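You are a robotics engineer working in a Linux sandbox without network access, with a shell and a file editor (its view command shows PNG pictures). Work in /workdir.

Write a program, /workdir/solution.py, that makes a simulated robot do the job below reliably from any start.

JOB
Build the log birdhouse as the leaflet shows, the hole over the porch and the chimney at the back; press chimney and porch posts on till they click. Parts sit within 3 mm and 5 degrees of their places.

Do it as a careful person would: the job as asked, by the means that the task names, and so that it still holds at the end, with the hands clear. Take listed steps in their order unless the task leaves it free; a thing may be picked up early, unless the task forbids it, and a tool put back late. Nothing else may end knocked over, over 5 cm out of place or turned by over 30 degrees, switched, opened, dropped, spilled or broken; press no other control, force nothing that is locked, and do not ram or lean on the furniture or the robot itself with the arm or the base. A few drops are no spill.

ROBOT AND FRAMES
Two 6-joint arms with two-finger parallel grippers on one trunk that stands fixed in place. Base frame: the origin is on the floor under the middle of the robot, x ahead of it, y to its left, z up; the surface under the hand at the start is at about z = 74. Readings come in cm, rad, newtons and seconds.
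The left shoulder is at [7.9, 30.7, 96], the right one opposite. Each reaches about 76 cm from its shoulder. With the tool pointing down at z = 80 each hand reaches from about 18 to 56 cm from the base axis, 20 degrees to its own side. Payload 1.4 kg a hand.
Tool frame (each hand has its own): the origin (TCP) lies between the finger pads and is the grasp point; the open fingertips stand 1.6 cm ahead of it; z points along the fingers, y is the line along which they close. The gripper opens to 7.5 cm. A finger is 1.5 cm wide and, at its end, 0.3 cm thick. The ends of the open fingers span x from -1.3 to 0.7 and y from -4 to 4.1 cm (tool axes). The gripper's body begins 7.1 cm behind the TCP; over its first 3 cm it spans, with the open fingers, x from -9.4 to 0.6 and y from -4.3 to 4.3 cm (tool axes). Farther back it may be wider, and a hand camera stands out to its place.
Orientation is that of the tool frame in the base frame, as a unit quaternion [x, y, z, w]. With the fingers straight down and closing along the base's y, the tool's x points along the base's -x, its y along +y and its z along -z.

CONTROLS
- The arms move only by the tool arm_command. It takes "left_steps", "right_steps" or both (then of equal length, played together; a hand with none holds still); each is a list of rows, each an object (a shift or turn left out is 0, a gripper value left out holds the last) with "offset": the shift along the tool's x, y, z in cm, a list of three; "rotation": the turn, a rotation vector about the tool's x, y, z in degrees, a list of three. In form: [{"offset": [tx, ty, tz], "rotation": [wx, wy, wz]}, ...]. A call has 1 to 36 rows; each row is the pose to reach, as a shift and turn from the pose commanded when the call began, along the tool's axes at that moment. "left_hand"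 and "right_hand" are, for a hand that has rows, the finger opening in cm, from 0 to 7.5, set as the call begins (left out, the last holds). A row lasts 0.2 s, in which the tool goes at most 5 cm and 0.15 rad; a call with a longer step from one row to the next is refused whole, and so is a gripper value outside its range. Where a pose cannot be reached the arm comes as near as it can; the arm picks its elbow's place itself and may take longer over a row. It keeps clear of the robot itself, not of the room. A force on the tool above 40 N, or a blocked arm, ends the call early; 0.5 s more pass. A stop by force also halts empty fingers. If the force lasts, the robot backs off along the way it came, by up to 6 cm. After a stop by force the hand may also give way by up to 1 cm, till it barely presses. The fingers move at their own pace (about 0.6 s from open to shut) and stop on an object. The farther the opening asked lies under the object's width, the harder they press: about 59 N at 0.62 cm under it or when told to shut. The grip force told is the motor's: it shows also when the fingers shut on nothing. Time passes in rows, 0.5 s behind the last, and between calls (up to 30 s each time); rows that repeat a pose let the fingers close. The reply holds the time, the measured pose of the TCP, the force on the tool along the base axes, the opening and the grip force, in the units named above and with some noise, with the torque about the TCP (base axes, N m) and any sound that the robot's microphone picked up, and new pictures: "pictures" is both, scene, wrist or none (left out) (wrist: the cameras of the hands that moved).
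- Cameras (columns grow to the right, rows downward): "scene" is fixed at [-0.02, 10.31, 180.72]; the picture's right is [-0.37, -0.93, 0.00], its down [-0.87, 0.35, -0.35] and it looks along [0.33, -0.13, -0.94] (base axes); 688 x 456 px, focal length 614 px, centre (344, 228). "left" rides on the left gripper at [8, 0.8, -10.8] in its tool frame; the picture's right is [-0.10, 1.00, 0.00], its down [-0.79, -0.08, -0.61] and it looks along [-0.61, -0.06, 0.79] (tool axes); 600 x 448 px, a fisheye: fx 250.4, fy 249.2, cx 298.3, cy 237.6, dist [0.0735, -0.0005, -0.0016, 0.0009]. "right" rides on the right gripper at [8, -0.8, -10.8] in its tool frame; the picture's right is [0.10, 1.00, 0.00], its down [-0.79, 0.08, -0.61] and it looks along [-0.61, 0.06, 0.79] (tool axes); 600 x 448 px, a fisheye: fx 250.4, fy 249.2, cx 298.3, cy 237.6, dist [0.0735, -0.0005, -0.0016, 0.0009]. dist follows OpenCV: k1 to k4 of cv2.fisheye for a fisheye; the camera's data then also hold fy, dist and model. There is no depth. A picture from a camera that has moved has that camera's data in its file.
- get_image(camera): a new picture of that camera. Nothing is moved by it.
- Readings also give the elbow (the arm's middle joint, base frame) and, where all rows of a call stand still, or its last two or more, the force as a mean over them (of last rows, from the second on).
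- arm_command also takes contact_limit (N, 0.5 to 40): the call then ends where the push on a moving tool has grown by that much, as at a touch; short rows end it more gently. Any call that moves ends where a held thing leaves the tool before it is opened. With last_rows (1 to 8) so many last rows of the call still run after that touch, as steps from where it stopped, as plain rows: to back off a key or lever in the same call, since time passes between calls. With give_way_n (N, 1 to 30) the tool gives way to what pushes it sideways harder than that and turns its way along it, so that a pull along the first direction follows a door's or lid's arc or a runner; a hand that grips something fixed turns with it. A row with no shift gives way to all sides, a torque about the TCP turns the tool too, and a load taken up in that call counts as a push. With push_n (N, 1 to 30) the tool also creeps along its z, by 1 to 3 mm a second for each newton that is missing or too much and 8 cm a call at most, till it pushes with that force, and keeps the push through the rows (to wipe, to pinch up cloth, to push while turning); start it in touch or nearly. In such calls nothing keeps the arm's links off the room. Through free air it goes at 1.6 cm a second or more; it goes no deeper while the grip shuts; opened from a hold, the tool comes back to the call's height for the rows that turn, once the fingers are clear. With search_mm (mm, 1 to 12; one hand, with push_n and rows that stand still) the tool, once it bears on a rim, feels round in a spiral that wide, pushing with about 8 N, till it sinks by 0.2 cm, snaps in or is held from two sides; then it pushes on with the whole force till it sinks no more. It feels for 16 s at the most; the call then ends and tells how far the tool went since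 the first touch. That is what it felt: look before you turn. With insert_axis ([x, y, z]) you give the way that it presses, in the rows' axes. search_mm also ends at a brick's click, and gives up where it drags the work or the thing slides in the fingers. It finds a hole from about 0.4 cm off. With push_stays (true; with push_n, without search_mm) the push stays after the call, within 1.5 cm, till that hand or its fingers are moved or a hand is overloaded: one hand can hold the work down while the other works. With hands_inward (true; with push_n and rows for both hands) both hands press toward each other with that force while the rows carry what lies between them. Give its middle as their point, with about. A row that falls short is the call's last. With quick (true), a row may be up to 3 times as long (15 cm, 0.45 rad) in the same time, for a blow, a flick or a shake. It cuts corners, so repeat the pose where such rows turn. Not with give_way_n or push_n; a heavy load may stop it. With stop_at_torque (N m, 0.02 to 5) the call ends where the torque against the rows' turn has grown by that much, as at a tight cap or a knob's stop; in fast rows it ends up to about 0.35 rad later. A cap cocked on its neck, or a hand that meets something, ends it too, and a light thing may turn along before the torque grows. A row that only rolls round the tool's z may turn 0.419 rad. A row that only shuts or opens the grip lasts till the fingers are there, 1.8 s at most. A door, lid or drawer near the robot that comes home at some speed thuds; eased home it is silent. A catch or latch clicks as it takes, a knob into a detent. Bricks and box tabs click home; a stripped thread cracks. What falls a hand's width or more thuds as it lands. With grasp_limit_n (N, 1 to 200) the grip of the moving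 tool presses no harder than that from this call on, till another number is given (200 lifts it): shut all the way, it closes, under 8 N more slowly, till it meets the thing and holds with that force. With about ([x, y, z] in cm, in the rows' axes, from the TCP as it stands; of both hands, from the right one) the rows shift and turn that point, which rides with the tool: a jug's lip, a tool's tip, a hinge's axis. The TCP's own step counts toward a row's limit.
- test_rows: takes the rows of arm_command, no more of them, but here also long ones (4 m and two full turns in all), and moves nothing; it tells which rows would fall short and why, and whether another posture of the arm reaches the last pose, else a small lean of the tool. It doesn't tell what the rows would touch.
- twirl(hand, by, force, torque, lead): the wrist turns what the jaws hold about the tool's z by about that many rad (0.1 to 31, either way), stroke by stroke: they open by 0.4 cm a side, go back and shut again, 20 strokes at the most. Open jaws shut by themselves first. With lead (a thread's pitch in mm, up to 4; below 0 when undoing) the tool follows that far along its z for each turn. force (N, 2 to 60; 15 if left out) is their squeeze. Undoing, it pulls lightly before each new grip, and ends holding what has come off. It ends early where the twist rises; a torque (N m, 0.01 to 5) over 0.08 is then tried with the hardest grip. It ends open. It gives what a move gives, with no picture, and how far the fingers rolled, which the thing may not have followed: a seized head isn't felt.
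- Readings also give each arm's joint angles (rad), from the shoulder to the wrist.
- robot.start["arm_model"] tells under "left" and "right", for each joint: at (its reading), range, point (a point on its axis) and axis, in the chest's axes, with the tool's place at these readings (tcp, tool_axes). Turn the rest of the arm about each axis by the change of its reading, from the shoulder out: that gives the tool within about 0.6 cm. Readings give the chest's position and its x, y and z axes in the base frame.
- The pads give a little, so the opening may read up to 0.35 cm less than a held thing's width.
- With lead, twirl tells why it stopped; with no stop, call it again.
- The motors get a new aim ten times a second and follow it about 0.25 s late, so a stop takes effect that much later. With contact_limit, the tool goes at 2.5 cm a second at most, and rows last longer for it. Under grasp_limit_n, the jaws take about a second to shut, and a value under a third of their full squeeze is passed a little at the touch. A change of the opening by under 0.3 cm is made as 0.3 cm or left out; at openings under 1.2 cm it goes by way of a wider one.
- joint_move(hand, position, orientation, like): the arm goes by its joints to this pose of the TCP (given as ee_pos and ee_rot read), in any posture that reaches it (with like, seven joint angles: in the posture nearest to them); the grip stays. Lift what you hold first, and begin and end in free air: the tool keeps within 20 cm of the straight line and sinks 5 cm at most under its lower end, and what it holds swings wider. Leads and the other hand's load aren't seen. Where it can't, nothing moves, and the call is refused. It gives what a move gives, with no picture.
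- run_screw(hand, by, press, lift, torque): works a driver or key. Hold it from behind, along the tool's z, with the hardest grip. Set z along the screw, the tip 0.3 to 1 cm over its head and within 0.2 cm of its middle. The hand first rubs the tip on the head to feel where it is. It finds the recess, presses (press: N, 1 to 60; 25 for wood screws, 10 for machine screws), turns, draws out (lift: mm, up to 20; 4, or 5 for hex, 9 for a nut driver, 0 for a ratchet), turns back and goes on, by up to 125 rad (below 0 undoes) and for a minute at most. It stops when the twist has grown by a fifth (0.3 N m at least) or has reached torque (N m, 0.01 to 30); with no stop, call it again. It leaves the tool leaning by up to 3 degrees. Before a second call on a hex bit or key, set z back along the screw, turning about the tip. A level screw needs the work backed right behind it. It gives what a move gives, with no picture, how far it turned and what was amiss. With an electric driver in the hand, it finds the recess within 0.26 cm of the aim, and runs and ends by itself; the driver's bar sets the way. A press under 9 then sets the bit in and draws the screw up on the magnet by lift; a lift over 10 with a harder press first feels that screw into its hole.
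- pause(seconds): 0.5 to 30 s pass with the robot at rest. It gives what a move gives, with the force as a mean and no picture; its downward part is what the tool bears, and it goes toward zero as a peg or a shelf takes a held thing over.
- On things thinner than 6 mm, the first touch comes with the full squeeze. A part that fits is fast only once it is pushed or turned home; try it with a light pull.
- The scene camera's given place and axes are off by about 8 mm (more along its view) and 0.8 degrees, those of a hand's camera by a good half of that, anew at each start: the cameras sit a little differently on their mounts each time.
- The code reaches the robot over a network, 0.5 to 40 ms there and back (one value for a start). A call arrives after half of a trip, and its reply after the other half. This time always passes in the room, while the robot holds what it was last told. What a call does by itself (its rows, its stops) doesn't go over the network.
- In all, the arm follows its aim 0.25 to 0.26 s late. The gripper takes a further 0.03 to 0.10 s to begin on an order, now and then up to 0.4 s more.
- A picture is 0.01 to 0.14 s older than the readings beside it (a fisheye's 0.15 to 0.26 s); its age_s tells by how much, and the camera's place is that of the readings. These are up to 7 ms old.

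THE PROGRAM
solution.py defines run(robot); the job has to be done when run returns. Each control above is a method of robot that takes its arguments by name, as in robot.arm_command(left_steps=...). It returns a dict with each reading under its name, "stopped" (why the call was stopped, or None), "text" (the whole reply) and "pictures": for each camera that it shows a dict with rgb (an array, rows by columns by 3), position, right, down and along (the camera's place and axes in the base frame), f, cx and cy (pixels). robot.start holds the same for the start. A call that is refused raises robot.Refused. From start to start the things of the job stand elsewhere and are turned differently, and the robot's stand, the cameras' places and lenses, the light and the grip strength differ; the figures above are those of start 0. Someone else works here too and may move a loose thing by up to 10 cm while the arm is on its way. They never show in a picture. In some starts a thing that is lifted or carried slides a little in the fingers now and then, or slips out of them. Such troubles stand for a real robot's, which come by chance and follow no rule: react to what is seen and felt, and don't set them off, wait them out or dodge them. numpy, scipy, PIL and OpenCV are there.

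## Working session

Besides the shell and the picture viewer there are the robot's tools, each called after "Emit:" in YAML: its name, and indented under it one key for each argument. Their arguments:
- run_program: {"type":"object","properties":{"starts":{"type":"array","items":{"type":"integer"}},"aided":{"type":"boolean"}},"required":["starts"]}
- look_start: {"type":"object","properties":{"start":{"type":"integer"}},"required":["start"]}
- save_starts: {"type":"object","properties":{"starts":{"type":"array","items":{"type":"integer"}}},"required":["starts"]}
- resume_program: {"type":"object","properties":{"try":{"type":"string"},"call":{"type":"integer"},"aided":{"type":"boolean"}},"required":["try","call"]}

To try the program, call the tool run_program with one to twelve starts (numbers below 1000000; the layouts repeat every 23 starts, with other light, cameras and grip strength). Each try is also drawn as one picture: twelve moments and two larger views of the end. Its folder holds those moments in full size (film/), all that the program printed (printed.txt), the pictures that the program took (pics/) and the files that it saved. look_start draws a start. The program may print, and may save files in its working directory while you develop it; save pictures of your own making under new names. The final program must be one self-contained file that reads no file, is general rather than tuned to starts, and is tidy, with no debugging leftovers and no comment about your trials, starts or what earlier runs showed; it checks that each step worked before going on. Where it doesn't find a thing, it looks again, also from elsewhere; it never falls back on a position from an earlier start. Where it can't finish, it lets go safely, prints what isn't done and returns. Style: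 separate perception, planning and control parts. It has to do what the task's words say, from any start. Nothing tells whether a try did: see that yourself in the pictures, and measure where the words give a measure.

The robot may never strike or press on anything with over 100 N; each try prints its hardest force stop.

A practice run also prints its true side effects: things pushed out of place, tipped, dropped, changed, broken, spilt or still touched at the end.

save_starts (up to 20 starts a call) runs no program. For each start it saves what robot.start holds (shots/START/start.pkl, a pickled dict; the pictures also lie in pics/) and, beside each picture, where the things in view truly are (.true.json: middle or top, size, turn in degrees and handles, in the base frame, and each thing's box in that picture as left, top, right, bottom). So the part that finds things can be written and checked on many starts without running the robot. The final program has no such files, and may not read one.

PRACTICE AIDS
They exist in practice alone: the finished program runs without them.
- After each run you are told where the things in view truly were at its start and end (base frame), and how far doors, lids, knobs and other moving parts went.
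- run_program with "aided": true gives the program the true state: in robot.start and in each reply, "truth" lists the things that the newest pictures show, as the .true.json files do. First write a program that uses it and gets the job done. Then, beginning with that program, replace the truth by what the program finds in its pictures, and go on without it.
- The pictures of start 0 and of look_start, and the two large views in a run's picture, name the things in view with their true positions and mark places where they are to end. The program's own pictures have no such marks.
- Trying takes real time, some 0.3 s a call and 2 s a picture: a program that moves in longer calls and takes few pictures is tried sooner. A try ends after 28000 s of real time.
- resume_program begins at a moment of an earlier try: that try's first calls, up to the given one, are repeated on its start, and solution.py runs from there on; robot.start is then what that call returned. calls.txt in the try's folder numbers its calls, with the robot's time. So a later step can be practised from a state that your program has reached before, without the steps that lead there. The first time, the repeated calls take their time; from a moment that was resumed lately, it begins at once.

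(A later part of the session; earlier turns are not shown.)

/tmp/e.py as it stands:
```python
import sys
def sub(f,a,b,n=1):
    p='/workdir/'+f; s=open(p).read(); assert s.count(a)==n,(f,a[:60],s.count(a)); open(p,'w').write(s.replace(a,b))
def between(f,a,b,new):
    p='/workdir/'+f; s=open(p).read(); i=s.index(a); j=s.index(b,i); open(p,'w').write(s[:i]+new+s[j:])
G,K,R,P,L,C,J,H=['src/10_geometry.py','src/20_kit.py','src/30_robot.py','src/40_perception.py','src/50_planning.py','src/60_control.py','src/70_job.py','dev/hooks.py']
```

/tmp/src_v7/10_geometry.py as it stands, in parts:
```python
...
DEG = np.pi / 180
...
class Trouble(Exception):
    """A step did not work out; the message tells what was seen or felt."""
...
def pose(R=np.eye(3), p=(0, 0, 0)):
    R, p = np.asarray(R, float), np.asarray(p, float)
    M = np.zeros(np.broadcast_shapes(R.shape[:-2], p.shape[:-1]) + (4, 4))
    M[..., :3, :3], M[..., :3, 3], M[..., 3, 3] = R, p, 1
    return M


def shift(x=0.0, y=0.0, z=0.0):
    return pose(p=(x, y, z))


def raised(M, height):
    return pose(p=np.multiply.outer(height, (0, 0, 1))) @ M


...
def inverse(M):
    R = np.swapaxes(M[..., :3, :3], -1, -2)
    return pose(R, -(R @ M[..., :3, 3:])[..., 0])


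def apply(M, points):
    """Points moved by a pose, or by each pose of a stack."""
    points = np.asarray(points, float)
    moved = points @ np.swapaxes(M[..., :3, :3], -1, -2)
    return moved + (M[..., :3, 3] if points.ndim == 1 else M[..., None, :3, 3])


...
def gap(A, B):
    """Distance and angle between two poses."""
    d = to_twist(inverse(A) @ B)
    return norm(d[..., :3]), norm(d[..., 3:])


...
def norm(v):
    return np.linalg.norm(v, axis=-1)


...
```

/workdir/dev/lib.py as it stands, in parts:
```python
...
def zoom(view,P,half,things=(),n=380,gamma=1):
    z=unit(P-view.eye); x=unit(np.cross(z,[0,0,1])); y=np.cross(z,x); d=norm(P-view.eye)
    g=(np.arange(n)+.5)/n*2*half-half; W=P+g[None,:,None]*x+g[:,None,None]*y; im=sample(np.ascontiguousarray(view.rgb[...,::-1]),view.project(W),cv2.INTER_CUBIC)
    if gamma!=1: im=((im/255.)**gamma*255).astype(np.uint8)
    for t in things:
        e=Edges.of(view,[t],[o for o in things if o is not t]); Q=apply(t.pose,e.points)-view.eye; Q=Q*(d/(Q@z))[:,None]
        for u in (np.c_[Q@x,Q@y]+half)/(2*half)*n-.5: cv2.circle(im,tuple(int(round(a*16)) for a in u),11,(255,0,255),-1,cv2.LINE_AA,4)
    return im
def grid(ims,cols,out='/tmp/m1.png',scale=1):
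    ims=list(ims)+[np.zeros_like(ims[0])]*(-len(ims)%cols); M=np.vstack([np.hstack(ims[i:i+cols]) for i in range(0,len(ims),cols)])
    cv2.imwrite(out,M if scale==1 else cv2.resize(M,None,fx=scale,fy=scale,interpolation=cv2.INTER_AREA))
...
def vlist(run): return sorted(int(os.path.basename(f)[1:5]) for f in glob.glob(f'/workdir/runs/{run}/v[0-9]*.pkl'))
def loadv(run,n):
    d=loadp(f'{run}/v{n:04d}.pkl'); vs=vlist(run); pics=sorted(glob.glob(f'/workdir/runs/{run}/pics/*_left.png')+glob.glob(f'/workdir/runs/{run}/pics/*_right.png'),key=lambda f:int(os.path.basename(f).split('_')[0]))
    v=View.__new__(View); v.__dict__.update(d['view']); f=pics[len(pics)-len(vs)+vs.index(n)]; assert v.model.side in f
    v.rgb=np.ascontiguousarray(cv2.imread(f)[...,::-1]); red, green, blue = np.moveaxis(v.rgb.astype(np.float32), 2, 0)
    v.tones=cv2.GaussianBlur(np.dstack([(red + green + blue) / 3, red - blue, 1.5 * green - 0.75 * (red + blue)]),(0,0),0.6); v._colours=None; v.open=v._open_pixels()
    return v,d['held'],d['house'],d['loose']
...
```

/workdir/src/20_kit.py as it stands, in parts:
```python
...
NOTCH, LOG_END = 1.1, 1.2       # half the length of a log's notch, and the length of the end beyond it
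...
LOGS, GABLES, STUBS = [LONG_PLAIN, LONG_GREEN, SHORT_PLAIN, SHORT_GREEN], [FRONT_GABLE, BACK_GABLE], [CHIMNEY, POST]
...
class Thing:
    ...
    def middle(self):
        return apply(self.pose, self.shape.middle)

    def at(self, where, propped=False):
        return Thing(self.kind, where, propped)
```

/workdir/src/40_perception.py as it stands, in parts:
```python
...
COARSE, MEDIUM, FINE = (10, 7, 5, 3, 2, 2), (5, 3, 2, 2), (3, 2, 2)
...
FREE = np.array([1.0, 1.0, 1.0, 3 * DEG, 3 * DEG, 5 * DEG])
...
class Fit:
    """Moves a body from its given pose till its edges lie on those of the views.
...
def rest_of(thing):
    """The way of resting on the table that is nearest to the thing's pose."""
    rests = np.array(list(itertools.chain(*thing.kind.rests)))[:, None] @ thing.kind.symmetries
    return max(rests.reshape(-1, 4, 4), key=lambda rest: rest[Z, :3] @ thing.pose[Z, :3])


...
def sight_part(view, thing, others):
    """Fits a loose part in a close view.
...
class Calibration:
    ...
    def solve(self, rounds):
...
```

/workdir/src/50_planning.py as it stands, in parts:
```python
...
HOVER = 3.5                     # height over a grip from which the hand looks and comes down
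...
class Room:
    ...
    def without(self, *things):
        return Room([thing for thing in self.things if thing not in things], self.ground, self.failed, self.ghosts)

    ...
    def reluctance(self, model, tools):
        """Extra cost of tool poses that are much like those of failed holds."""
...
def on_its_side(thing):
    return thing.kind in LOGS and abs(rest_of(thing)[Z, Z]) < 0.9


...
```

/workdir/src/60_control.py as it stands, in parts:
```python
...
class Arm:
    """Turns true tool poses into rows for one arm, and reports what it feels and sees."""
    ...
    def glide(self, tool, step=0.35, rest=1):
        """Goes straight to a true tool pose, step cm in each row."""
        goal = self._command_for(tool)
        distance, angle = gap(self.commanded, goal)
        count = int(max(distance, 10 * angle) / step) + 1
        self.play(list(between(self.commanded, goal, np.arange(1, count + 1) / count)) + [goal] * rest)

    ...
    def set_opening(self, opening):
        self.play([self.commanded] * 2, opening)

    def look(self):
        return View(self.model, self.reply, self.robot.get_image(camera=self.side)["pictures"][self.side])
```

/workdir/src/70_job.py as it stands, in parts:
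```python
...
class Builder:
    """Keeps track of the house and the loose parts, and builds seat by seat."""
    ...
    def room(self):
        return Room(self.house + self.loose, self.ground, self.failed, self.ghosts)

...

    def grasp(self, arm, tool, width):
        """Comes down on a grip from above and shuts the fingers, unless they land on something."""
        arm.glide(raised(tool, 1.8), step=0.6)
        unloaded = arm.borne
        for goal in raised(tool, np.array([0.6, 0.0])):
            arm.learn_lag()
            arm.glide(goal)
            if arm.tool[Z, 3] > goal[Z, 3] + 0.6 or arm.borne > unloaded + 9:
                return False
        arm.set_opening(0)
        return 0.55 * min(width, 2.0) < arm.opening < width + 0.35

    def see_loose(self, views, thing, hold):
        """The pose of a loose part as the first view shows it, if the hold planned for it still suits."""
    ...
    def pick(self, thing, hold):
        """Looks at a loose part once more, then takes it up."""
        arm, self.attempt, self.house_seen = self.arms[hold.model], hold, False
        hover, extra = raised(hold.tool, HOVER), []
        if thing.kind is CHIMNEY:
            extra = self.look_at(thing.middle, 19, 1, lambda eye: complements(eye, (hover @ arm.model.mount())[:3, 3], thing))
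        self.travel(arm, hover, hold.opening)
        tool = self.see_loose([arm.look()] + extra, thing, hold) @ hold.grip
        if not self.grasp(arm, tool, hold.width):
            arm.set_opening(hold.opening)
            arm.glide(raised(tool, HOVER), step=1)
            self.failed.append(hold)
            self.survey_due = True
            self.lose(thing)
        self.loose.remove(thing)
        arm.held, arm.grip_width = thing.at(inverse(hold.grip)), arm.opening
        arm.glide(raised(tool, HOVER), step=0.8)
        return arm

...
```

```bash
cd /workdir; cat > dev/peek.py <<'E'
_so = Arm.set_opening
def _peek(arm, o):
    if o == 0:
        arm.look(); _so(arm, 1.6); arm.look(); _so(arm, 0); arm.look(); raise RuntimeError('peeked')
    _so(arm, o)
Arm.set_opening = _peek
E
./build dev 029_start43/ck0559.pkl peek; sed -n 60,150p src/30_robot.py
```

```text
3034 solution.py
        roll = np.arctan2(local[..., 1, 0], local[..., 1, 1])
        out, up = norm(wrist[..., :2]) - offset - last * np.sin(lean), wrist[..., 2] + last * np.cos(lean)
        span = np.hypot(out, up)
        bend = np.arccos(np.clip((span ** 2 - upper ** 2 - fore ** 2) / (2 * upper * fore), -1, 1))
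        rise = np.arctan2(up, out) + np.arctan2(fore * np.sin(bend), upper + fore * np.cos(bend))
        return np.stack([swing, rise, bend, lean - rise + bend, side, roll], -1), upper + fore - span

    def chain(self, angles):
        """Tool poses, and a point on and the direction of each joint's axis."""
        swing, rise, bend, tip, side, roll = np.moveaxis(np.asarray(angles, float), -1, 0)
        plane, lean = turn(Z, swing), tip + rise - bend
        points = [self.base + 0 * plane[..., X]]
        for length, slope in zip(self.links, (0 * rise, rise, rise - bend, lean - np.pi / 2)):
            step = np.cos(slope)[..., None] * plane[..., X] + np.sin(slope)[..., None] * plane[..., Z]
            points.append(points[-1] + length * step)
        leaned = plane @ turn(Y, -lean)
        R = leaned @ turn(X, side) @ turn(Z, roll) @ POINTING_DOWN
        axes = [plane[..., Z], -plane[..., Y], plane[..., Y], -plane[..., Y], leaned[..., X], -R[..., Z]]
        return pose(R, points[-1] - R @ self.wrist), np.stack(points + points[-1:], -2), np.stack(axes, -2)

    def link_balls(self, tools):
        """Centres and radii of balls that fill the forearm and the wrist, whose motor stands out to one side."""
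        _, points, axes = self.chain(self.solve(tools)[0])
        elbow, knuckle, wrist, out = *np.moveaxis(points, -2, 0)[2:5], axes[..., 4, :]
        centres = [wrist + 4 * out, wrist + 6.3 * out, (wrist + knuckle) / 2 + 3 * out]
        centres += [knuckle + share * (elbow - knuckle) for share in np.linspace(0, 1, 6)]
        return np.stack(centres, -2), np.array([4.4, 4.6, 4.1] + [5.0] * 6)

    def _deflection(self, angles, errors):
        tools, points, axes = self.chain(angles)
        centres = np.stack([points[..., 1:3, :].mean(-2), points[..., 2:4, :].mean(-2), points[..., 4, :],
                            apply(tools, np.array([self.wrist[0], 0, -10.0]))], -2)
        levers = centres[..., None, :, :] - points[..., 1:5, None, :]
        torques = (np.cross(levers, (0, 0, -0.0981)) * axes[..., 1:5, None, :]).sum(-1)
        deflection = np.zeros_like(angles) + errors[self.OFFSETS]
        deflection[..., 1:5] += (torques * np.triu(np.tile(self.MASSES, (4, 1)))).sum(-1) * errors[self.SAG]
        return deflection

    def _stand(self, errors):
        tilt = from_twist(np.r_[errors[self.BASE], errors[self.TILT], 0])
        return pose(p=self.base) @ tilt @ pose(p=-self.base)

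    def true_pose(self, read, errors=None):
        errors = self.errors if errors is None else errors
        angles = self.solve(read)[0]
        return self._stand(errors) @ self.chain(angles + self._deflection(angles, errors))[0]

    def angles_for(self, tools):
        """Joint angles to command for true tool poses, and the room left to their limits in rad."""
        true, stretch = self.solve(inverse(self._stand(self.errors)) @ tools)
        angles = true - self._deflection(true - self.errors[self.OFFSETS], self.errors)
        room = np.minimum(angles - self.lowest, self.highest - angles).min(-1)
        return angles, np.minimum(room, (stretch - 0.3) / 8)

    def pressing(self, angles, point, direction, forces):
        """Joint angles to command so that the soft arm keeps its posture and presses on a point."""
        _, points, axes = self.chain(angles)
        torques = (np.cross(point - points, direction) * axes).sum(1) / 100
        return angles + np.outer(forces, torques * (self.SOFTNESS + np.r_[0, self.errors[self.SAG], 0]))

    def mount_error(self, errors=None):
        return from_twist((self.errors if errors is None else errors)[self.MOUNT])

    def mount(self):
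        return self.given_mount @ self.mount_error()


def camera_pose(picture):
    axes = np.array([picture["right"], picture["down"], picture["along"]]).T
    return pose(Rotation.from_matrix(axes).as_matrix(), picture["position"])


# Finger outlines as (x, distance outward from the pad, z) in the tool frame.
FINGER_BACK = np.array([(0.57, 0.24, 1.6), (0.585, 0.755, -1.31), (0.61, 2.27, -5.0), (0.62, 2.35, -7.1)])
FINGER_SLANT = np.array([(-0.37, 0.0, 1.6), (-2.32, 0.035, -0.6), (-6.38, 0.35, -5.0), (-8.3, 0.5, -7.1)])
FINGER_END = np.array([(0.57, 0.0, 1.41), (0.57, 0.24, 1.41)])
PALM = block(-9.4, 0.7, -4.4, 4.4, -10.1, -6.3)


def finger_section(z):
    """Near x, far x and thickness of a finger at a depth z."""
    def along(outline, column):
        return np.interp(-z, -outline[:, Z], outline[:, column])
    return along(FINGER_BACK, X), along(FINGER_SLANT, X), along(FINGER_BACK, Y)


def on_fingers(points, opening):
    """Points of one finger, put on both."""
    points = np.array(points, float) + (0, opening / 2, 0)
    return points, points * (1, -1, 1)
```

Emit:
resume_program:
  try: "029_start43"
  call: 559
  aided: false

```text
start 43: the program ran to its end; ended at 841 s after 11 calls; force stops 0; side effects: none; picture: runs/033_start43/film.png
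truly, at the start (base frame, cm): birdhouse floor middle [48.8, -3.9, 79.4], turned -89.0 degrees; long plain log middle [38.3, 8.8, 75.0], turned 7.0 degrees; long plain log middle [63.4, -1.0, 75.0], turned -83.0 degrees; short plain log middle [37.2, -17.3, 75.0], turned -2.0 degrees; short plain log middle [39.4, -22.6, 75.0], turned -3.0 degrees; long plain log middle [40.0, 15.6, 75.0], turned 3.0 degrees; long plain log middle [57.6, 13.9, 75.0], turned -2.0 degrees; short green log middle [38.0, -26.5, 75.0], turned 0.0 degrees; short green log middle [41.5, -41.2, 75.0], turned 2.0 degrees; long green log middle [38.1, 21.4, 75.0], turned -4.0 degrees; long green log middle [63.6, 27.9, 75.0], turned -5.0 degrees; short plain log middle [37.3, -31.1, 75.0], turned 5.0 degrees; short plain log middle [39.2, -35.7, 75.0], turned 1.0 degrees; long plain log middle [40.6, 26.5, 75.0], turned 0.0 degrees; long plain log middle [55.2, 20.4, 75.0], turned 2.0 degrees; gable with a hole middle [43.2, 32.6, 77.7], turned -7.0 degrees
truly, at the end (base frame, cm): birdhouse floor middle [43.9, -0.3, 79.4], turned -66.0 degrees; long plain log middle [49.9, 2.5, 76.6], turned -66.0 degrees; long plain log middle [63.4, -1.0, 75.0], turned -83.0 degrees; short plain log middle [43.9, 5.7, 77.6], turned 24.0 degrees; short plain log middle [42.3, -12.0, 75.0], turned 29.0 degrees; long plain log middle [50.0, 2.5, 78.6], turned -65.0 degrees; long plain log middle [42.3, -1.0, 78.6], turned -66.0 degrees; short green log middle [48.4, -4.2, 79.6], turned 25.0 degrees; short green log middle [43.8, 5.7, 79.6], turned 24.0 degrees; long green log middle [49.9, 2.4, 80.6], turned -66.0 degrees; long green log middle [42.3, -0.9, 80.6], turned -66.0 degrees; short plain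 log middle [48.4, -4.2, 81.6], turned 25.0 degrees; short plain log middle [48.3, -4.3, 77.6], turned 24.0 degrees; long plain log middle [42.3, -1.1, 76.6], turned -66.0 degrees; long plain log middle [55.2, 20.3, 75.0], turned 1.0 degrees; gable with a hole middle [43.2, 32.6, 77.7], turned -7.0 degrees
 arm.set_opening(0)
    ~~~~~~~~~~~~~~~^^^
  File "solution.py", line 3032, in _peek
    arm.look(); _so(arm, 1.6); arm.look(); _so(arm, 0); arm.look(); raise RuntimeError('peeked')
                                                                    ^^^^^^^^^^^^^^^^^^^^^^^^^^^^
RuntimeError: peeked

todo 9 calls 570 cpu 2
```

```bash
cd /workdir; cat > /tmp/t.py <<'E'
from lib import *
r='033_start43'; ims=[]
vs=vlist(r); print(vs)
for n in vs:
    v,held,house,loose=loadv(r,n)
    th=min(loose,key=lambda t:norm(t.middle[:2]-(42.6,-11.8)))
    f=max((Fit([v],[th.at(pose(p=(dx,dy,0))@th.pose)],house,FREE*(1,1,1,2,2,1),COARSE,restarts=9) for dx in (-.5,0,.5) for dy in (-1,-.5,0)),key=lambda f:f.support)
    h=Fit([v],house,[th],FREE*(1,1,1,2,2,1),(20,14)+COARSE,restarts=24,enough=.9)
    tw=lambda A,B: np.r_[B[:3,3]-A[:3,3],Rotation.from_matrix(B[:3,:3]@A[:3,:3].T).as_rotvec()/DEG]
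    tips=apply(inverse(f.pose)@v.tool,np.array([(0.57,0,1.41),(-0.37,0,1.6)]))
    print(n,f.support,tw(th.pose,f.pose),'house',h.support,tw(house[0].pose,h.pose),'tips',tips.ravel(), v.model.solve(v.read)[0]/DEG)
    ims.append(zoom(v,apply(v.tool,np.array([0,0,1.5])),4,[],n=320,gamma=0.7))
grid(ims,4)
E
./py /tmp/t.py
```

```text
[562, 566, 568, 570]
562 0.9299024086846669 [-0.08 -0.9  -0.23 -0.07  0.44 -0.62] house 0.6840189786350267 [ 0.43 -0.42 -0.39  0.24  0.08 -0.14] tips [-5.46  3.98 -0.09 -5.44  3.25  0.54] [  2.57  40.52  79.52  19.29  32.99 -58.75]
566 0.9196219158564829 [ 0.45 -0.37 -0.35 -0.   -0.68 -0.22] house 0.5942255480967773 [ 0.66 -0.43 -0.54 -1.01 -0.72 -0.48] tips [ 6.   -0.45  0.74  6.01  0.28  1.36] [  1.14  35.27  80.06  24.61  32.8  -57.89]
568 0.8948482627051497 [ 0.4  -0.32 -0.29  0.01 -0.3  -0.07] house 0.5667860262066772 [ 0.61 -0.37 -0.54 -1.17 -0.61 -0.4 ] tips [ 5.93 -0.33  0.78  5.94  0.4   1.41] [  1.22  35.2   79.91  24.57  32.69 -58.04]
570 0.9323434069034185 [ 0.41 -0.38 -0.33 -0.04 -0.55 -0.19] house 0.576362896189719 [ 0.64 -0.43 -0.45 -0.68 -0.86 -0.53] tips [ 5.97 -0.34  0.8   5.98  0.39  1.43] [  1.09  35.13  79.96  24.61  32.69 -57.95]
```

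View /tmp/m1.png

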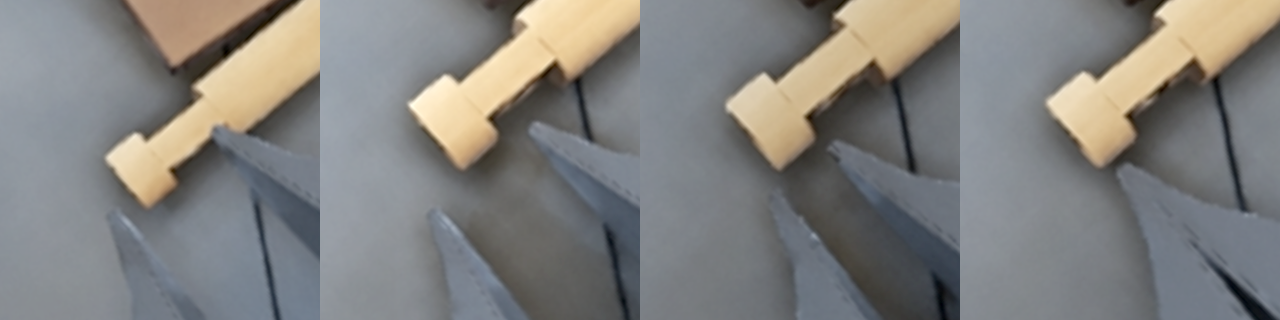

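```bash
cd /workdir; cat > /tmp/p.py <<'E'
from e import *
sub(J,'''        tool = self.see_loose([arm.look()] + extra, thing, hold) @ hold.grip
''','''        tool = self.see_loose([arm.look()] + extra, thing, hold) @ hold.grip
        if thing.kind in LOGS and (hold.width == LOG_END or self.room.reluctance(arm.model, hold.tool)):
            arm.glide(raised(tool, 1.8), step=0.6)
            fit = sight_part(arm.look(), thing.at(tool @ inverse(hold.grip)), self.room.without(thing).things)
            tool = fit.pose @ hold.grip if fit.support > 0.6 and gap(fit.pose @ hold.grip, tool)[1] < 5 * DEG else tool
''')
E
python3 /tmp/p.py; ./build dev 029_start43/ck0559.pkl
```

```text
3032 solution.py
```

Emit:
resume_program:
  try: "029_start43"
  call: 559
  aided: false

```text
start 43: the program ran to its end; ended at 1897 s after 885 calls; force stops 0; side effects: none; picture: runs/034_start43/film.png
truly, at the start (base frame, cm): birdhouse floor middle [48.8, -3.9, 79.4], turned -89.0 degrees; long plain log middle [38.3, 8.8, 75.0], turned 7.0 degrees; long plain log middle [63.4, -1.0, 75.0], turned -83.0 degrees; short plain log middle [37.2, -17.3, 75.0], turned -2.0 degrees; short plain log middle [39.4, -22.6, 75.0], turned -3.0 degrees; long plain log middle [40.0, 15.6, 75.0], turned 3.0 degrees; long plain log middle [57.6, 13.9, 75.0], turned -2.0 degrees; short green log middle [38.0, -26.5, 75.0], turned 0.0 degrees; short green log middle [41.5, -41.2, 75.0], turned 2.0 degrees; long green log middle [38.1, 21.4, 75.0], turned -4.0 degrees; long green log middle [63.6, 27.9, 75.0], turned -5.0 degrees; short plain log middle [37.3, -31.1, 75.0], turned 5.0 degrees; short plain log middle [39.2, -35.7, 75.0], turned 1.0 degrees; long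 plain log middle [40.6, 26.5, 75.0], turned 0.0 degrees; long plain log middle [55.2, 20.4, 75.0], turned 2.0 degrees; gable with a hole middle [43.2, 32.6, 77.7], turned -7.0 degrees
truly, at the end (base frame, cm): birdhouse floor middle [43.9, -0.3, 79.4], turned -66.0 degrees; long plain log middle [49.9, 2.5, 76.6], turned -66.0 degrees; long plain log middle [63.4, -1.0, 75.0], turned -83.0 degrees; short plain log middle [43.9, 5.7, 77.6], turned 24.0 degrees; short plain log middle [42.3, -12.0, 75.0], turned 29.0 degrees; long plain log middle [50.0, 2.5, 78.6], turned -65.0 degrees; long plain log middle [42.3, -1.0, 78.6], turned -66.0 degrees; short green log middle [48.4, -4.2, 79.6], turned 25.0 degrees; short green log middle [43.8, 5.7, 79.6], turned 24.0 degrees; long green log middle [49.9, 2.4, 80.6], turned -66.0 degrees; long green log middle [42.3, -0.9, 80.6], turned -66.0 degrees; short plain log middle [48.4, -4.2, 81.6], turned 25.0 degrees; short plain log middle [48.3, -4.3, 77.6], turned 24.0 degrees; long plain log middle [42.3, -1.1, 76.6], turned -66.0 degrees; long plain log middle [55.2, 20.3, 75.0], turned 1.0 degrees; gable with a hole middle [43.2, 32.6, 77.7], turned -7.0 degrees
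Setback: a short plain log is not where it was.
Setback: a short plain log is not where it was.
Setback: a short plain log is not where it was.
Setback: a short plain log is not where it was.
Setback: a short plain log is not where it was.
Setback: a short plain log is not where it was.
Setback: a short plain log is not where it was.
Setback: a short plain log is not where it was.
Setback: a short plain log is not where it was.
Setback: a short plain log is not where it was.
Stopped: a short plain log is not where it was.
Not in place: 1 x short plain log, 2 x long plain log, 1 x plain gable, 1 x gable with a hole, 1 x roof, 1 x chimney, 2 x porch post
todo 9 calls 1444 cpu 70
```

```bash
cd /workdir; awk -F'[][ ]' '($2>=559 && $2<=572)' runs/034_start43/log.txt | sed -E 's/ +/ /g' | cut -c1-150; sed -i "s/^r='033_start43'.*/r='034_start43'; ims=[]/; s/^vs=vlist(r); print(vs)/vs=vlist(r)[:2]/" /tmp/t.py; ./py /tmp/t.py
```

```text
[559 0s] STEP 11
[559 0s] pick short plain log right [ 42.8 -12.1] up 0.0 pitch -38 w1.2/2.9 c0.9
[561 834s] cmd right 29 {'right_hand': 2.9} w 2.89 F [-0.3, 0.8, 0.6] 
[562 834s] look right [ 38.55 -16.65 79.55]
[562 834s] part short plain log sup 0.92/130 [-0.09 -0.91 -0.23 0.01 0.09 -0.64] 0.1s
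[562 834s] house sup 0.69/1112 [ 0.42 -0.43 -0.39 0.2 0.12 -0.13] 0.7s
[563 837s] glide miss [-0.07 0.01 0.17 0.21 0.03 0.05] F [0.8, 0.8, -0.1]
[564 837s] look right [ 38.4 -17.51 77.76]
[565 838s] glide miss [-0.02 -0.02 0.14 0.03 -0.06 0.15] F [0.6, -0.2, 0.3]
[566 839s] glide miss [-0.03 0.06 -0.05 -0.09 0.09 -0.11] F [-0.3, 1.0, 0.4]
[567 840s] glide miss [ 0.02 -0. -0.01 -0.03 0.05 -0.24] F [0.0, 0.7, 1.5]
[568 842s] cmd right 2 {'right_hand': 0.0} w 0.0 F [-0.6, 0.2, 0.5] 
[569 843s] cmd right 2 {'right_hand': 2.9} w 2.89 F [0.1, -0.2, -0.3] 
[570 844s] glide miss [-0.05 0.05 -0.15 -0.14 0.02 -0.13] F [0.9, -0.4, -0.6]
[570 844s] TROUBLE Lost a short plain log is not where it was
[572 848s] glide miss [-0.01 0. -0.05 -0.15 -0. 0.01] F [0.8, 0.0, -0.5]
[572 848s] STEP 11
[572 848s] look_at [ 42.32 -12.53 75. ] (22,)
562 0.9417433666816266 [-0.09 -0.89 -0.23  1.76  1.46 -0.67] house 0.6880629811693741 [ 0.43 -0.4  -0.42  0.29  0.14 -0.1 ] tips [-5.47  3.97 -0.19 -5.45  3.27  0.46] [  2.51  40.45  79.45  19.22  33.06 -58.45]
564 0.9048148321656391 [ 0.44 -0.47 -0.33  0.4  -0.21 -0.35] house 0.5939399496252955 [ 0.47 -0.4  -0.42  0.39  0.14  0.05] tips [ 5.96 -2.38  0.59  5.97 -1.65  1.21] [  1.08  38.08  80.3   21.71  33.06 -57.73]
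```

```bash
cd /workdir; cat > /tmp/p.py <<'E'
from e import *
between(J,'''        tool = self.see_loose([arm.look()] + extra, thing, hold) @ hold.grip
''','''            arm.set_opening(hold.opening)
            arm.glide(raised(tool, HOVER), step=1)
''','''        seen = self.see_loose([arm.look()] + extra, thing, hold)
        tool, into_notch = seen @ hold.grip, seen @ shift(z=-0.35) @ hold.grip
        if not self.grasp(arm, tool, hold.width, [into_notch] * (hold.width == LOG_END and on_its_side(thing))):
''')
sub(J,"def grasp(self, arm, tool, width):","def grasp(self, arm, tool, width, further=()):")
sub(J,"for goal in raised(tool, np.array([0.6, 0.0])):","for goal in (raised(tool, 0.6), tool, *further):")
sub(L,"return thing.kind in LOGS and abs(rest_of(thing)[Z, Z]) < 0.9","return thing.kind in LOGS and bool(abs(rest_of(thing)[Z, Z]) < 0.9)")
E
python3 /tmp/p.py; cat > dev/stop.py <<'E'
_adv = Builder.advance
def _once(b):
    _adv(b); _S['n'] = _S.get('n', 0) + 1
    if _S['n'] >= 1: raise Trouble('practice stop')
Builder.advance = _once
E
./build dev 029_start43/ck0559.pkl stop
```

```text
3034 solution.py
```

Emit:
resume_program:
  try: "029_start43"
  call: 559
  aided: false

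```text
start 43: the program ran to its end; ended at 970 s after 108 calls; force stops 0; side effects: none; picture: runs/035_start43/film.png
truly, at the start (base frame, cm): birdhouse floor middle [48.8, -3.9, 79.4], turned -89.0 degrees; long plain log middle [38.3, 8.8, 75.0], turned 7.0 degrees; long plain log middle [63.4, -1.0, 75.0], turned -83.0 degrees; short plain log middle [37.2, -17.3, 75.0], turned -2.0 degrees; short plain log middle [39.4, -22.6, 75.0], turned -3.0 degrees; long plain log middle [40.0, 15.6, 75.0], turned 3.0 degrees; long plain log middle [57.6, 13.9, 75.0], turned -2.0 degrees; short green log middle [38.0, -26.5, 75.0], turned 0.0 degrees; short green log middle [41.5, -41.2, 75.0], turned 2.0 degrees; long green log middle [38.1, 21.4, 75.0], turned -4.0 degrees; long green log middle [63.6, 27.9, 75.0], turned -5.0 degrees; short plain log middle [37.3, -31.1, 75.0], turned 5.0 degrees; short plain log middle [39.2, -35.7, 75.0], turned 1.0 degrees; long plain log middle [40.6, 26.5, 75.0], turned 0.0 degrees; long plain log middle [55.2, 20.4, 75.0], turned 2.0 degrees; gable with a hole middle [43.2, 32.6, 77.7], turned -7.0 degrees
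truly, at the end (base frame, cm): birdhouse floor middle [43.9, -0.3, 79.4], turned -66.0 degrees; long plain log middle [49.9, 2.5, 76.6], turned -66.0 degrees; long plain log middle [63.4, -1.0, 75.0], turned -83.0 degrees; short plain log middle [43.9, 5.7, 77.6], turned 24.0 degrees; short plain log middle [39.8, -19.6, 75.0], turned 135.0 degrees; long plain log middle [50.0, 2.5, 78.6], turned -65.0 degrees; long plain log middle [42.3, -1.0, 78.6], turned -66.0 degrees; short green log middle [48.4, -4.2, 79.6], turned 25.0 degrees; short green log middle [43.8, 5.7, 79.6], turned 24.0 degrees; long green log middle [49.9, 2.4, 80.6], turned -66.0 degrees; long green log middle [42.3, -0.9, 80.6], turned -66.0 degrees; short plain log middle [48.4, -4.2, 81.6], turned 25.0 degrees; short plain log middle [48.3, -4.3, 77.6], turned 24.0 degrees; long plain log middle [42.3, -1.1, 76.6], turned -66.0 degrees; long plain log middle [55.2, 20.3, 75.0], turned 1.0 degrees; gable with a hole middle [43.2, 32.6, 77.7], turned -7.0 degrees
Setback: a short plain log is not where it was.
ne 2579, in pick
    if not self.grasp(arm, tool, hold.width, [into_notch] * (hold.width == LOG_END and on_its_side(thing))):
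                                             ~~~~~~~~~~~~~^~~~~~~~~~~~~~~~~~~~~~~~~~~~~~~~~~~~~~~~~~~~~~~~
TypeError: can't multiply sequence by non-int of type 'numpy.bool'

todo 9 calls 667 cpu 12
```

```bash
cd /workdir; awk -F'[][ ]' '($2>=559 && $2<=571)' runs/035_start43/log.txt | sed -E 's/ +/ /g' | cut -c1-150;  W=150 ./show 035_start43 572 1500 "part porch|part chim|held sup|misfit|sway|SEAT|part gable|part plain|part roof" | head -30
```

```text
[559 0s] STEP 11
[559 0s] pick short plain log right [ 42.8 -12.1] up 0.0 pitch -38 w1.2/2.9 c0.9
[561 834s] cmd right 29 {'right_hand': 2.9} w 2.89 F [-0.2, 0.8, 0.5] 
[562 834s] look right [ 38.6 -16.63 79.59]
[562 834s] part short plain log sup 0.92/130 [-0.1 -0.91 -0.22 -0.02 0.14 -0.66] 0.1s
[562 834s] house sup 0.70/1116 [ 0.41 -0.46 -0.38 0.11 0.11 -0.19] 0.8s
[563 837s] glide miss [-0.03 0.05 0.17 0.06 -0.18 -0.15] F [-0.2, 0.9, 0.0]
[564 838s] glide miss [ 0.08 -0.02 0.02 -0.02 -0.05 0.17] F [0.0, 0.6, -0.1]
[565 840s] glide miss [-0.1 -0.03 0. 0.02 0.08 0.04] F [-0.4, 0.3, 0.4]
[566 841s] glide miss [-0.01 -0.05 -0.08 -0.06 0.09 0.22] F [0.9, 0.2, -0.8]
[567 842s] cmd right 2 {'right_hand': 0.0} w 0.0 F [0.3, -0.1, -0.1] 
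[568 843s] cmd right 2 {'right_hand': 2.9} w 2.89 F [0.6, -0.4, -1.1] 
[569 844s] glide miss [-0.12 0.12 -0.17 -0.24 0.32 -0.23] F [0.8, 0.0, -1.8]
[569 844s] TROUBLE Lost a short plain log is not where it was
[571 848s] glide miss [-0.03 0.01 0.01 0.03 0.02 0.09] F [-0.6, -0.3, -0.4]
[571 848s] STEP 11
[571 848s] look_at [ 42.34 -12.51 75. ] (22,)
[577] find 2 views {'short plain log': 1} found 1 doubt []
[647] find 22 views {} found 0 doubt []
[647] pick short plain log right [ 42.5 -11.7] up 0.0 pitch -38 w1.2/2.9 c4.4
[650] part short plain log sup 0.93/130 [ 0.06 -1. -0.19 -0.03 0.11 -0.12]
[650] house sup 0.70/1087 [ 0.27 -0.29 -0.34 0.14 0.09 0.1 ]
[656] set_down right [ 40. -20.] up 1.0 pitch 52 w1.2/2.9 c0.8
[664] part short plain log sup 0.78/183 [ 0.03 -0. 0.36 -0.02 -0.25 0.68]
[664] pick short plain log right [ 40. -20.] up 1.0 pitch 25 w2.0/3.7 c0.4
[667] part short plain log sup 0.93/189 [ 0. 0.06 0.22 -0.35 -0.48 -1.02]
[667] Traceback (most recent call last):
[667] END todo 9
```

```bash
cd /workdir; cat > /tmp/p.py <<'E'
from e import *
between(J,'''        tool, into_notch = seen''','''            arm.set_opening(hold.opening)
            arm.glide(raised(tool, HOVER), step=1)
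''','''        tool = seen @ hold.grip
        into_notch = [seen @ shift(z=-0.4) @ hold.grip] if hold.width == LOG_END and on_its_side(thing) else []
        if not self.grasp(arm, tool, hold.width, into_notch):
''')
sub(L,"return thing.kind in LOGS and bool(abs(rest_of(thing)[Z, Z]) < 0.9)","return thing.kind in LOGS and abs(rest_of(thing)[Z, Z]) < 0.9")
E
python3 /tmp/p.py; cat dev/calall.sh; time bash dev/calall.sh 2>&1 | tail -40 | cut -c1-200
```

```text
cd /workdir/dev; ../py cal.py 010_start{0,1,2,3} 011_start{4,6,7,8} > /tmp/o1 2>&1 & ../py cal.py 010_start{5,10,13,20} 011_start{9,11,12,14} > /tmp/o2 2>&1; wait; cat /tmp/o1 /tmp/o2
011_start7 [7 7] times [ 3.91  9.96 18.86]
   r(56,-29 0.83) gwah(35,31 0.86) pp(59,40 0.87) pp(64,32 0.80) pg(52,31 0.80) c(51,36 0.71) 20
   leads [] peg [0.5] hole [0.63, 0.06]
   resid [0.03 0.07] wobble 2.4
011_start8 [5 7] times [ 4.7  17.52 22.61]
   r(66,-36 0.82) gwah(41,26 0.90) pp(29,26 0.81) c(56,31 0.88) spl(38,-17 0.74) pp(45,39 0.86) 19
   leads [('plain gable', 59.0, 26.0, 0.9)] peg [0.32] hole [0.86]
   resid [0.05 0.15] wobble 7.6
010_start5 [6 7] times [ 5.2  12.9  15.77]
   r(59,-33 0.80) gwah(44,26 0.93) pg(64,28 0.93) pp(34,33 0.88) pp(28,0 0.91) c(55,36 0.88) sgl(38,-32 0.73) 20
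   leads [] peg [0.49] hole [0.85, 0.12]
   resid [0.03 0.08] wobble 2.2
010_start10 [7 7] times [ 5.03 16.83 20.61]
   r(54,-27 0.80) pg(52,34 0.94) gwah(35,32 0.92) pp(24,18 0.85) c(43,47 0.91) spl(31,-31 0.73) 19
   leads [('porch post', 18.0, -46.0, 0.35), ('porch post', 18.0, -42.0, 0.32), ('porch post', 21.0, -50.0, 0.35)] peg [0.39] hole [0.14, 0.86]
   resid [0.04 0.09] wobble 2.4
010_start13 [7 7] times [ 5.26 12.93 29.44]
   gwah(40,26 0.94) pg(61,26 0.96) pp(57,41 0.85) c(50,29 0.91) pp(50,37 0.79) r(57,-38 0.78) 20
   leads [] peg [0.3] hole [0.88, 0.15]
   resid [0.05 0.12] wobble 2.9
010_start20 [7 7] times [ 5.02 17.57 21.18]
   r(59,-29 0.83) gwah(44,32 0.90) pg(65,34 0.92) pp(41,43 0.88) c(65,44 0.88) spl(39,-36 0.70) pp(56,49 0.79) 20
   leads [] peg [0.45] hole [0.9, 0.05]
   resid [0.03 0.08] wobble 2.4
011_start9 [7 7] times [ 4.01 11.55 17.02]
   gwah(33,36 0.94) pg(62,31 0.95) pp(50,42 0.87) pp(43,45 0.87) r(53,-34 0.71) c(70,36 0.73) 20
   leads [] peg [0.42] hole [0.76, 0.08]
   resid [0.04 0.09] wobble 2.2
011_start11 [7 6] times [ 4.39 10.3  17.19]
   gwah(40,30 0.93) pg(63,34 0.94) pp(50,35 0.91) pp(38,40 0.86) c(47,42 0.92) spl(38,-32 0.74) r(59,-34 0.72) 20
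   leads [] peg [0.4] hole [0.91, 0.02]
   resid [0.04 0.13] wobble 3.0
011_start12 [6 7] times [ 9.71 10.04 14.49]
   gwah(34,31 0.92) pg(53,31 0.94) pp(67,40 0.83) pp(37,49 0.87) c(43,38 0.90) r(51,-25 0.79) 20
   leads [] peg [0.51] hole [0.78, 0.09]
   resid [0.04 0.1 ] wobble 2.7
011_start14 [5 7] times [13.38 21.62 34.19]
   pg(58,31 0.95) gwah(41,36 0.86) pp(43,43 0.83) c(57,47 0.87) pp(62,38 0.77) spl(34,-36 0.74) lgl(31,19 0.73) lpl(53,19 0.72) r(51,-29 0.77) 20
   leads [] peg [0.36] hole [0.09, 0.86]
   resid [0.12 0.13] wobble 2.9
real	5m52.748s
user	10m6.200s
sys	0m1.239s
```

```bash
cd /workdir; ./build dev
```

```text
3030 solution.py
```

Emit:
run_program:
  starts: [46,47,48,49,50,51,52,53,54,55,56,57]
  aided: false

```text
start 46: the simulator could not run this start; take another

start 47: the simulator could not run this start; take another

start 48: the simulator could not run this start; take another

start 49: the simulator could not run this start; take another

start 50: the program ran to its end; ended at 1268 s after 729 calls; force stops 0; side effects: none; picture: runs/036_start50/film.png
truly, at the start (base frame, cm): birdhouse floor middle [53.6, 2.3, 79.4], turned -101.0 degrees; long plain log middle [39.3, 15.7, 75.0], turned 5.0 degrees; long plain log middle [56.5, 15.4, 75.0], turned -3.0 degrees; short plain log middle [33.4, -0.9, 75.0], turned -82.0 degrees; short plain log middle [37.7, -14.5, 75.0], turned 17.0 degrees; long plain log middle [36.7, 20.1, 75.0], turned 1.0 degrees; long plain log middle [56.9, 20.6, 75.0], turned -2.0 degrees; short green log middle [37.1, -22.3, 75.0], turned 2.0 degrees; short green log middle [35.9, -39.7, 75.0], turned 15.0 degrees; long green log middle [39.7, 25.5, 75.0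], turned 9.0 degrees; long green log middle [61.5, 29.4, 75.0], turned 3.0 degrees; short plain log middle [36.6, -26.8, 75.0], turned -5.0 degrees; short plain log middle [35.4, -32.6, 75.0], turned 0.0 degrees; long plain log middle [41.3, 31.8, 75.0], turned -5.0 degrees; long plain log middle [57.5, 25.5, 75.0], turned 0.0 degrees; gable with a hole middle [41.2, 36.5, 77.7], turned 4.0 degrees
truly, at the end (base frame, cm): birdhouse floor middle [44.9, 0.5, 79.4], turned -66.0 degrees; long plain log middle [43.3, -0.3, 78.6], turned -66.0 degrees; long plain log middle [51.0, 3.1, 78.6], turned -66.0 degrees; short plain log middle [49.4, -3.6, 77.6], turned -156.0 degrees; short plain log middle [44.9, 6.6, 77.6], turned 24.0 degrees; long plain log middle [51.0, 3.1, 82.6], turned -67.0 degrees; long plain log middle [43.3, -0.3, 76.6], turned -67.0 degrees; short green log middle [49.4, -3.6, 79.6], turned 24.0 degrees; short green log middle [44.9, 6.5, 79.6], turned 24.0 degrees; long green log middle [51.0, 3.1, 80.6], turned -66.0 degrees; long green log middle [43.3, -0.2, 80.6], turned -66.0 degrees; short plain log middle [49.4, -3.6, 81.6], turned 24.0 degrees; short plain log middle [44.9, 6.5, 81.6], turned 23.0 degrees; long plain log middle [43.2, -0.3, 82.6], turned -66.0 degrees; long plain log middle [50.9, 3.1, 76.6], turned -67.0 degrees; gable with a hole middle [43.3, -0.2, 87.2], turned -66.0 degrees
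Setback: the house does not look as expected.
The birdhouse is built.
todo 0 calls 729 cpu 184

start 51: the simulator could not run this start; take another

start 52: the simulator could not run this start; take another

start 53: the simulator could not run this start; take another

start 54: the simulator could not run this start; take another

start 55: the program ran to its end; ended at 1309 s after 749 calls; force stops 0; side effects: none; picture: runs/036_start55/film.png
truly, at the start (base frame, cm): birdhouse floor middle [49.5, -8.2, 79.4], turned -91.0 degrees; long plain log middle [32.7, 3.3, 75.0], turned -99.0 degrees; long plain log middle [56.7, 7.9, 75.0], turned -17.0 degrees; short plain log middle [25.9, -8.1, 75.0], turned 110.0 degrees; short plain log middle [32.1, -22.0, 75.0], turned -3.0 degrees; long plain log middle [34.8, 15.6, 75.0], turned 5.0 degrees; long plain log middle [54.1, 14.7, 75.0], turned -5.0 degrees; short green log middle [33.0, -26.5, 75.0], turned 0.0 degrees; short green log middle [35.8, -42.8, 75.0], turned -1.0 degrees; long green log middle [35.3, 21.8, 75.0], turned 1.0 degrees; long green log middle [53.0, 25.5, 75.0], turned 1.0 degrees; short plain log middle [35.3, -30.6, 75.0], turned 179.0 degrees; short plain log middle [31.3, -36.5, 75.0], turned 9.0 degrees; long plain log middle [35.0, 28.6, 75.0], turned -9.0 degrees; long plain log middle [56.3, 19.9, 75.0], turned -1.0 degrees; gable with a hole middle [33.0, 35.1, 77.7], turned -13.0 degrees
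truly, at the end (base frame, cm): birdhouse floor middle [44.3, -8.1, 79.4], turned -69.0 degrees; short plain log middle [44.6, -2.0, 81.6], turned 21.0 degrees; short plain log middle [44.6, -2.1, 77.6], turned 21.0 degrees; long plain log middle [42.7, -8.8, 78.6], turned -69.0 degrees; long plain log middle [42.6, -8.7, 76.6], turned -69.0 degrees; short green log middle [48.5, -12.4, 79.6], turned 21.0 degrees; short green log middle [44.6, -2.1, 79.6], turned 21.0 degrees; long green log middle [42.6, -8.7, 80.6], turned -69.0 degrees; long green log middle [50.5, -5.8, 80.6], turned -69.0 degrees; short plain log middle [48.5, -12.3, 77.6], turned -159.0 degrees; short plain log middle [48.6, -12.3, 81.6], turned 21.0 degrees; long plain log middle [42.7, -8.8, 82.6], turned -69.0 degrees; long plain log middle [50.5, -5.7, 76.6], turned -69.0 degrees; gable with a hole middle [42.6, -8.6, 87.2], turned -69.0 degrees; plain gable middle [50.5, -5.7, 87.2], turned -69.0 degrees; birdhouse roof middle [46.5, -7.2, 88.7], turned -70.0 degrees
Setback: the left arm stopped: stopped in row 6 (left hand): the held thing left the tool; the commanded pose is now the measured one.
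The birdhouse is built.
todo 0 calls 749 cpu 208

start 56: the program ran to its end; ended at 1324 s after 801 calls; force stops 0; side effects: none; picture: runs/036_start56/film.png
truly, at the start (base frame, cm): birdhouse floor middle [51.7, -5.4, 79.4], turned 2.0 degrees; long plain log middle [33.5, 9.2, 75.0], turned -7.0 degrees; long plain log middle [51.0, 10.7, 75.0], turned -2.0 degrees; short plain log middle [32.7, -9.9, 75.0], turned -80.0 degrees; short plain log middle [30.8, -20.6, 75.0], turned 3.0 degrees; long plain log middle [34.5, 15.5, 75.0], turned 0.0 degrees; long plain log middle [52.5, 15.5, 75.0], turned 0.0 degrees; short green log middle [30.7, -27.5, 75.0], turned -3.0 degrees; short green log middle [32.5, -46.9, 75.0], turned 6.0 degrees; long green log middle [34.5, 20.5, 75.0], turned 0.0 degrees; long green log middle [54.3, 26.5, 75.0], turned 2.0 degrees; short plain log middle [30.3, -31.8, 75.0], turned -1.0 degrees; short plain log middle [30.5, -39.2, 75.0], turned 18.0 degrees; long plain log middle [36.5, 25.1, 75.0], turned -3.0 degrees; long plain log middle [51.9, 19.9, 75.0], turned -3.0 degrees; gable with a hole middle [35.5, 31.3, 77.7], turned 15.0 degrees
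truly, at the end (base frame, cm): birdhouse floor middle [47.7, -3.5, 79.4], turned -21.0 degrees; long plain log middle [47.1, -5.2, 78.6], turned -21.0 degrees; short plain log middle [53.7, -3.2, 77.6], turned -111.0 degrees; short plain log middle [43.5, 0.7, 81.6], turned 69.0 degrees; long plain log middle [47.2, -5.2, 82.6], turned -21.0 degrees; long plain log middle [47.1, -5.3, 76.6], turned -21.0 degrees; short green log middle [43.4, 0.7, 79.6], turned 69.0 degrees; short green log middle [53.7, -3.3, 79.6], turned 69.0 degrees; long green log middle [47.1, -5.2, 80.6], turned -21.0 degrees; long green log middle [50.1, 2.6, 80.6], turned -21.0 degrees; short plain log middle [53.7, -3.3, 81.6], turned 69.0 degrees; short plain log middle [43.4, 0.6, 77.6], turned 69.0 degrees; long plain log middle [50.1, 2.6, 82.6], turned -21.0 degrees; gable with a hole middle [47.0, -5.3, 87.2], turned -21.0 degrees; birdhouse roof middle [48.5, -1.5, 88.7], turned -22.0 degrees; porch post middle [49.6, -12.6, 78.0], turned -169.0 degrees
Setback: the right arm stopped: stopped in row 6 (right hand): the held thing left the tool; the commanded pose is now the measured one.
Setback: the left arm stopped: stopped in row 8 (left hand): the held thing left the tool; the commanded pose is now the measured one.
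Setback: the left arm stopped: stopped in row 12 (left hand): the held thing left the tool; the commanded pose is now the measured one.
Setback: the porch post has slid too far in the hand.
The birdhouse is built.
todo 0 calls 801 cpu 198

start 57: the program ran to its end; ended at 1073 s after 655 calls; force stops 0; side effects: none; picture: runs/036_start57/film.png
truly, at the start (base frame, cm): birdhouse floor middle [56.0, -6.2, 79.4], turned 8.0 degrees; long plain log middle [39.0, 8.6, 75.0], turned 1.0 degrees; long plain log middle [57.8, 9.6, 75.0], turned -8.0 degrees; short plain log middle [34.2, -15.3, 75.0], turned -176.0 degrees; short plain log middle [38.9, -22.1, 75.0], turned -5.0 degrees; long plain log middle [40.2, 14.8, 75.0], turned 0.0 degrees; long plain log middle [57.4, 15.1, 75.0], turned 3.0 degrees; short green log middle [38.7, -27.8, 75.0], turned 1.0 degrees; short green log middle [38.7, -41.0, 75.0], turned 3.0 degrees; long green log middle [38.7, 19.3, 75.0], turned -3.0 degrees; long green log middle [58.8, 24.9, 75.0], turned 0.0 degrees; short plain log middle [37.7, -32.5, 75.0], turned -3.0 degrees; short plain log middle [38.8, -36.5, 75.0], turned 0.0 degrees; long plain log middle [37.3, 25.0, 75.0], turned -3.0 degrees; long plain log middle [57.9, 21.1, 75.0], turned 1.0 degrees; gable with a hole middle [39.1, 29.8, 77.7], turned -3.0 degrees
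truly, at the end (base frame, cm): birdhouse floor middle [49.8, -4.5, 79.4], turned -51.0 degrees; long plain log middle [54.9, -0.4, 82.6], turned -51.0 degrees; long plain log middle [48.3, -5.7, 78.6], turned -51.0 degrees; short plain log middle [48.2, 1.2, 81.6], turned -141.0 degrees; short plain log middle [55.1, -7.3, 77.6], turned 40.0 degrees; long plain log middle [48.4, -5.7, 76.6], turned -51.0 degrees; long plain log middle [54.9, -0.3, 78.6], turned -51.0 degrees; short green log middle [55.1, -7.3, 79.6], turned 40.0 degrees; short green log middle [48.1, 1.3, 79.6], turned 39.0 degrees; long green log middle [48.4, -5.7, 80.6], turned -51.0 degrees; long green log middle [54.9, -0.3, 80.6], turned -51.0 degrees; short plain log middle [55.1, -7.3, 81.6], turned 40.0 degrees; short plain log middle [48.1, 1.3, 77.6], turned 40.0 degrees; long plain log middle [48.3, -5.7, 82.6], turned -51.0 degrees; long plain log middle [54.8, -0.3, 76.6], turned -51.0 degrees; gable with a hole middle [48.4, -5.8, 87.2], turned -50.0 degrees
The birdhouse is built.
todo 0 calls 655 cpu 169
```

```bash
cd /workdir; df -h /workdir /tmp | cat; free -m; ps aux --sort=-%mem | head -5 | cut -c1-150; ls -d runs/036*; ls runs/036_start46 2>/dev/null | head; cat dev/ends.py; ./py ends.py 036_start50 036_start55 036_start56 036_start57
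```

```text
Filesystem      Size  Used Avail Use% Mounted on
/dev/vda        252G   24G   58G  30% /
/dev/vda        252G   24G   58G  30% /
               total        used        free      shared  buff/cache   available
Mem:            3984         392        2759          13        1088        3592
Swap:              0           0           0
USER       PID %CPU %MEM    VSZ   RSS TTY      STAT START   TIME COMMAND
root         1  0.6  0.3  67356 14784 ?        S<Ll 04:34   3:56 /process_api --firecracker-init --addr 0.0.0.0:2024 --max-ws-buffer-size 32768 --bloc
agent    16240  0.0  0.1   7112  4240 ?        R    14:51   0:00 ps aux --sort=-%mem
agent    16242  0.0  0.0   7696  3388 ?        S    14:51   0:00 cut -c1-150
runs/036_start46
runs/036_start47
runs/036_start48
runs/036_start49
runs/036_start50
runs/036_start51
runs/036_start52
runs/036_start53
runs/036_start54
runs/036_start55
runs/036_start56
runs/036_start57
log.txt
pics
printed.txt
solution.py
v0003.pkl
v0006.pkl
v0009.pkl
v0012.pkl
v0015.pkl
v0018.pkl
# ends.py RUN...: the last views of the house from the program's own pictures, one row per run
from lib import *
ims=[]
for run in sys.argv[1:]:
    log=open(f'/workdir/runs/{run}/log.txt').read().split('\n'); row=[]
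    for seat in (17,18,19):
        ns=[int(l[1:].split()[0]) for l in log if f'SEAT {seat} ' in l]
        if not ns: continue
        v,h,house,loose=loadv(run,ns[-1]); row.append(zoom(v,house[-1].middle,7,[],200,.7))
    f=cv2.imread(sorted(glob.glob(f'/workdir/runs/{run}/film/11_*'))[-1]); H,W=f.shape[:2]
    row=(row+[np.zeros((200,200,3),np.uint8)]*3)[:3]+[cv2.resize(f[int(.15*H):int(.75*H),int(.4*W):int(.4*W+.6*H)],(200,200),interpolation=cv2.INTER_CUBIC)]
    cv2.putText(row[0],run,(3,14),0,.5,(0,255,255),1); ims+=row
grid(ims,8)
```

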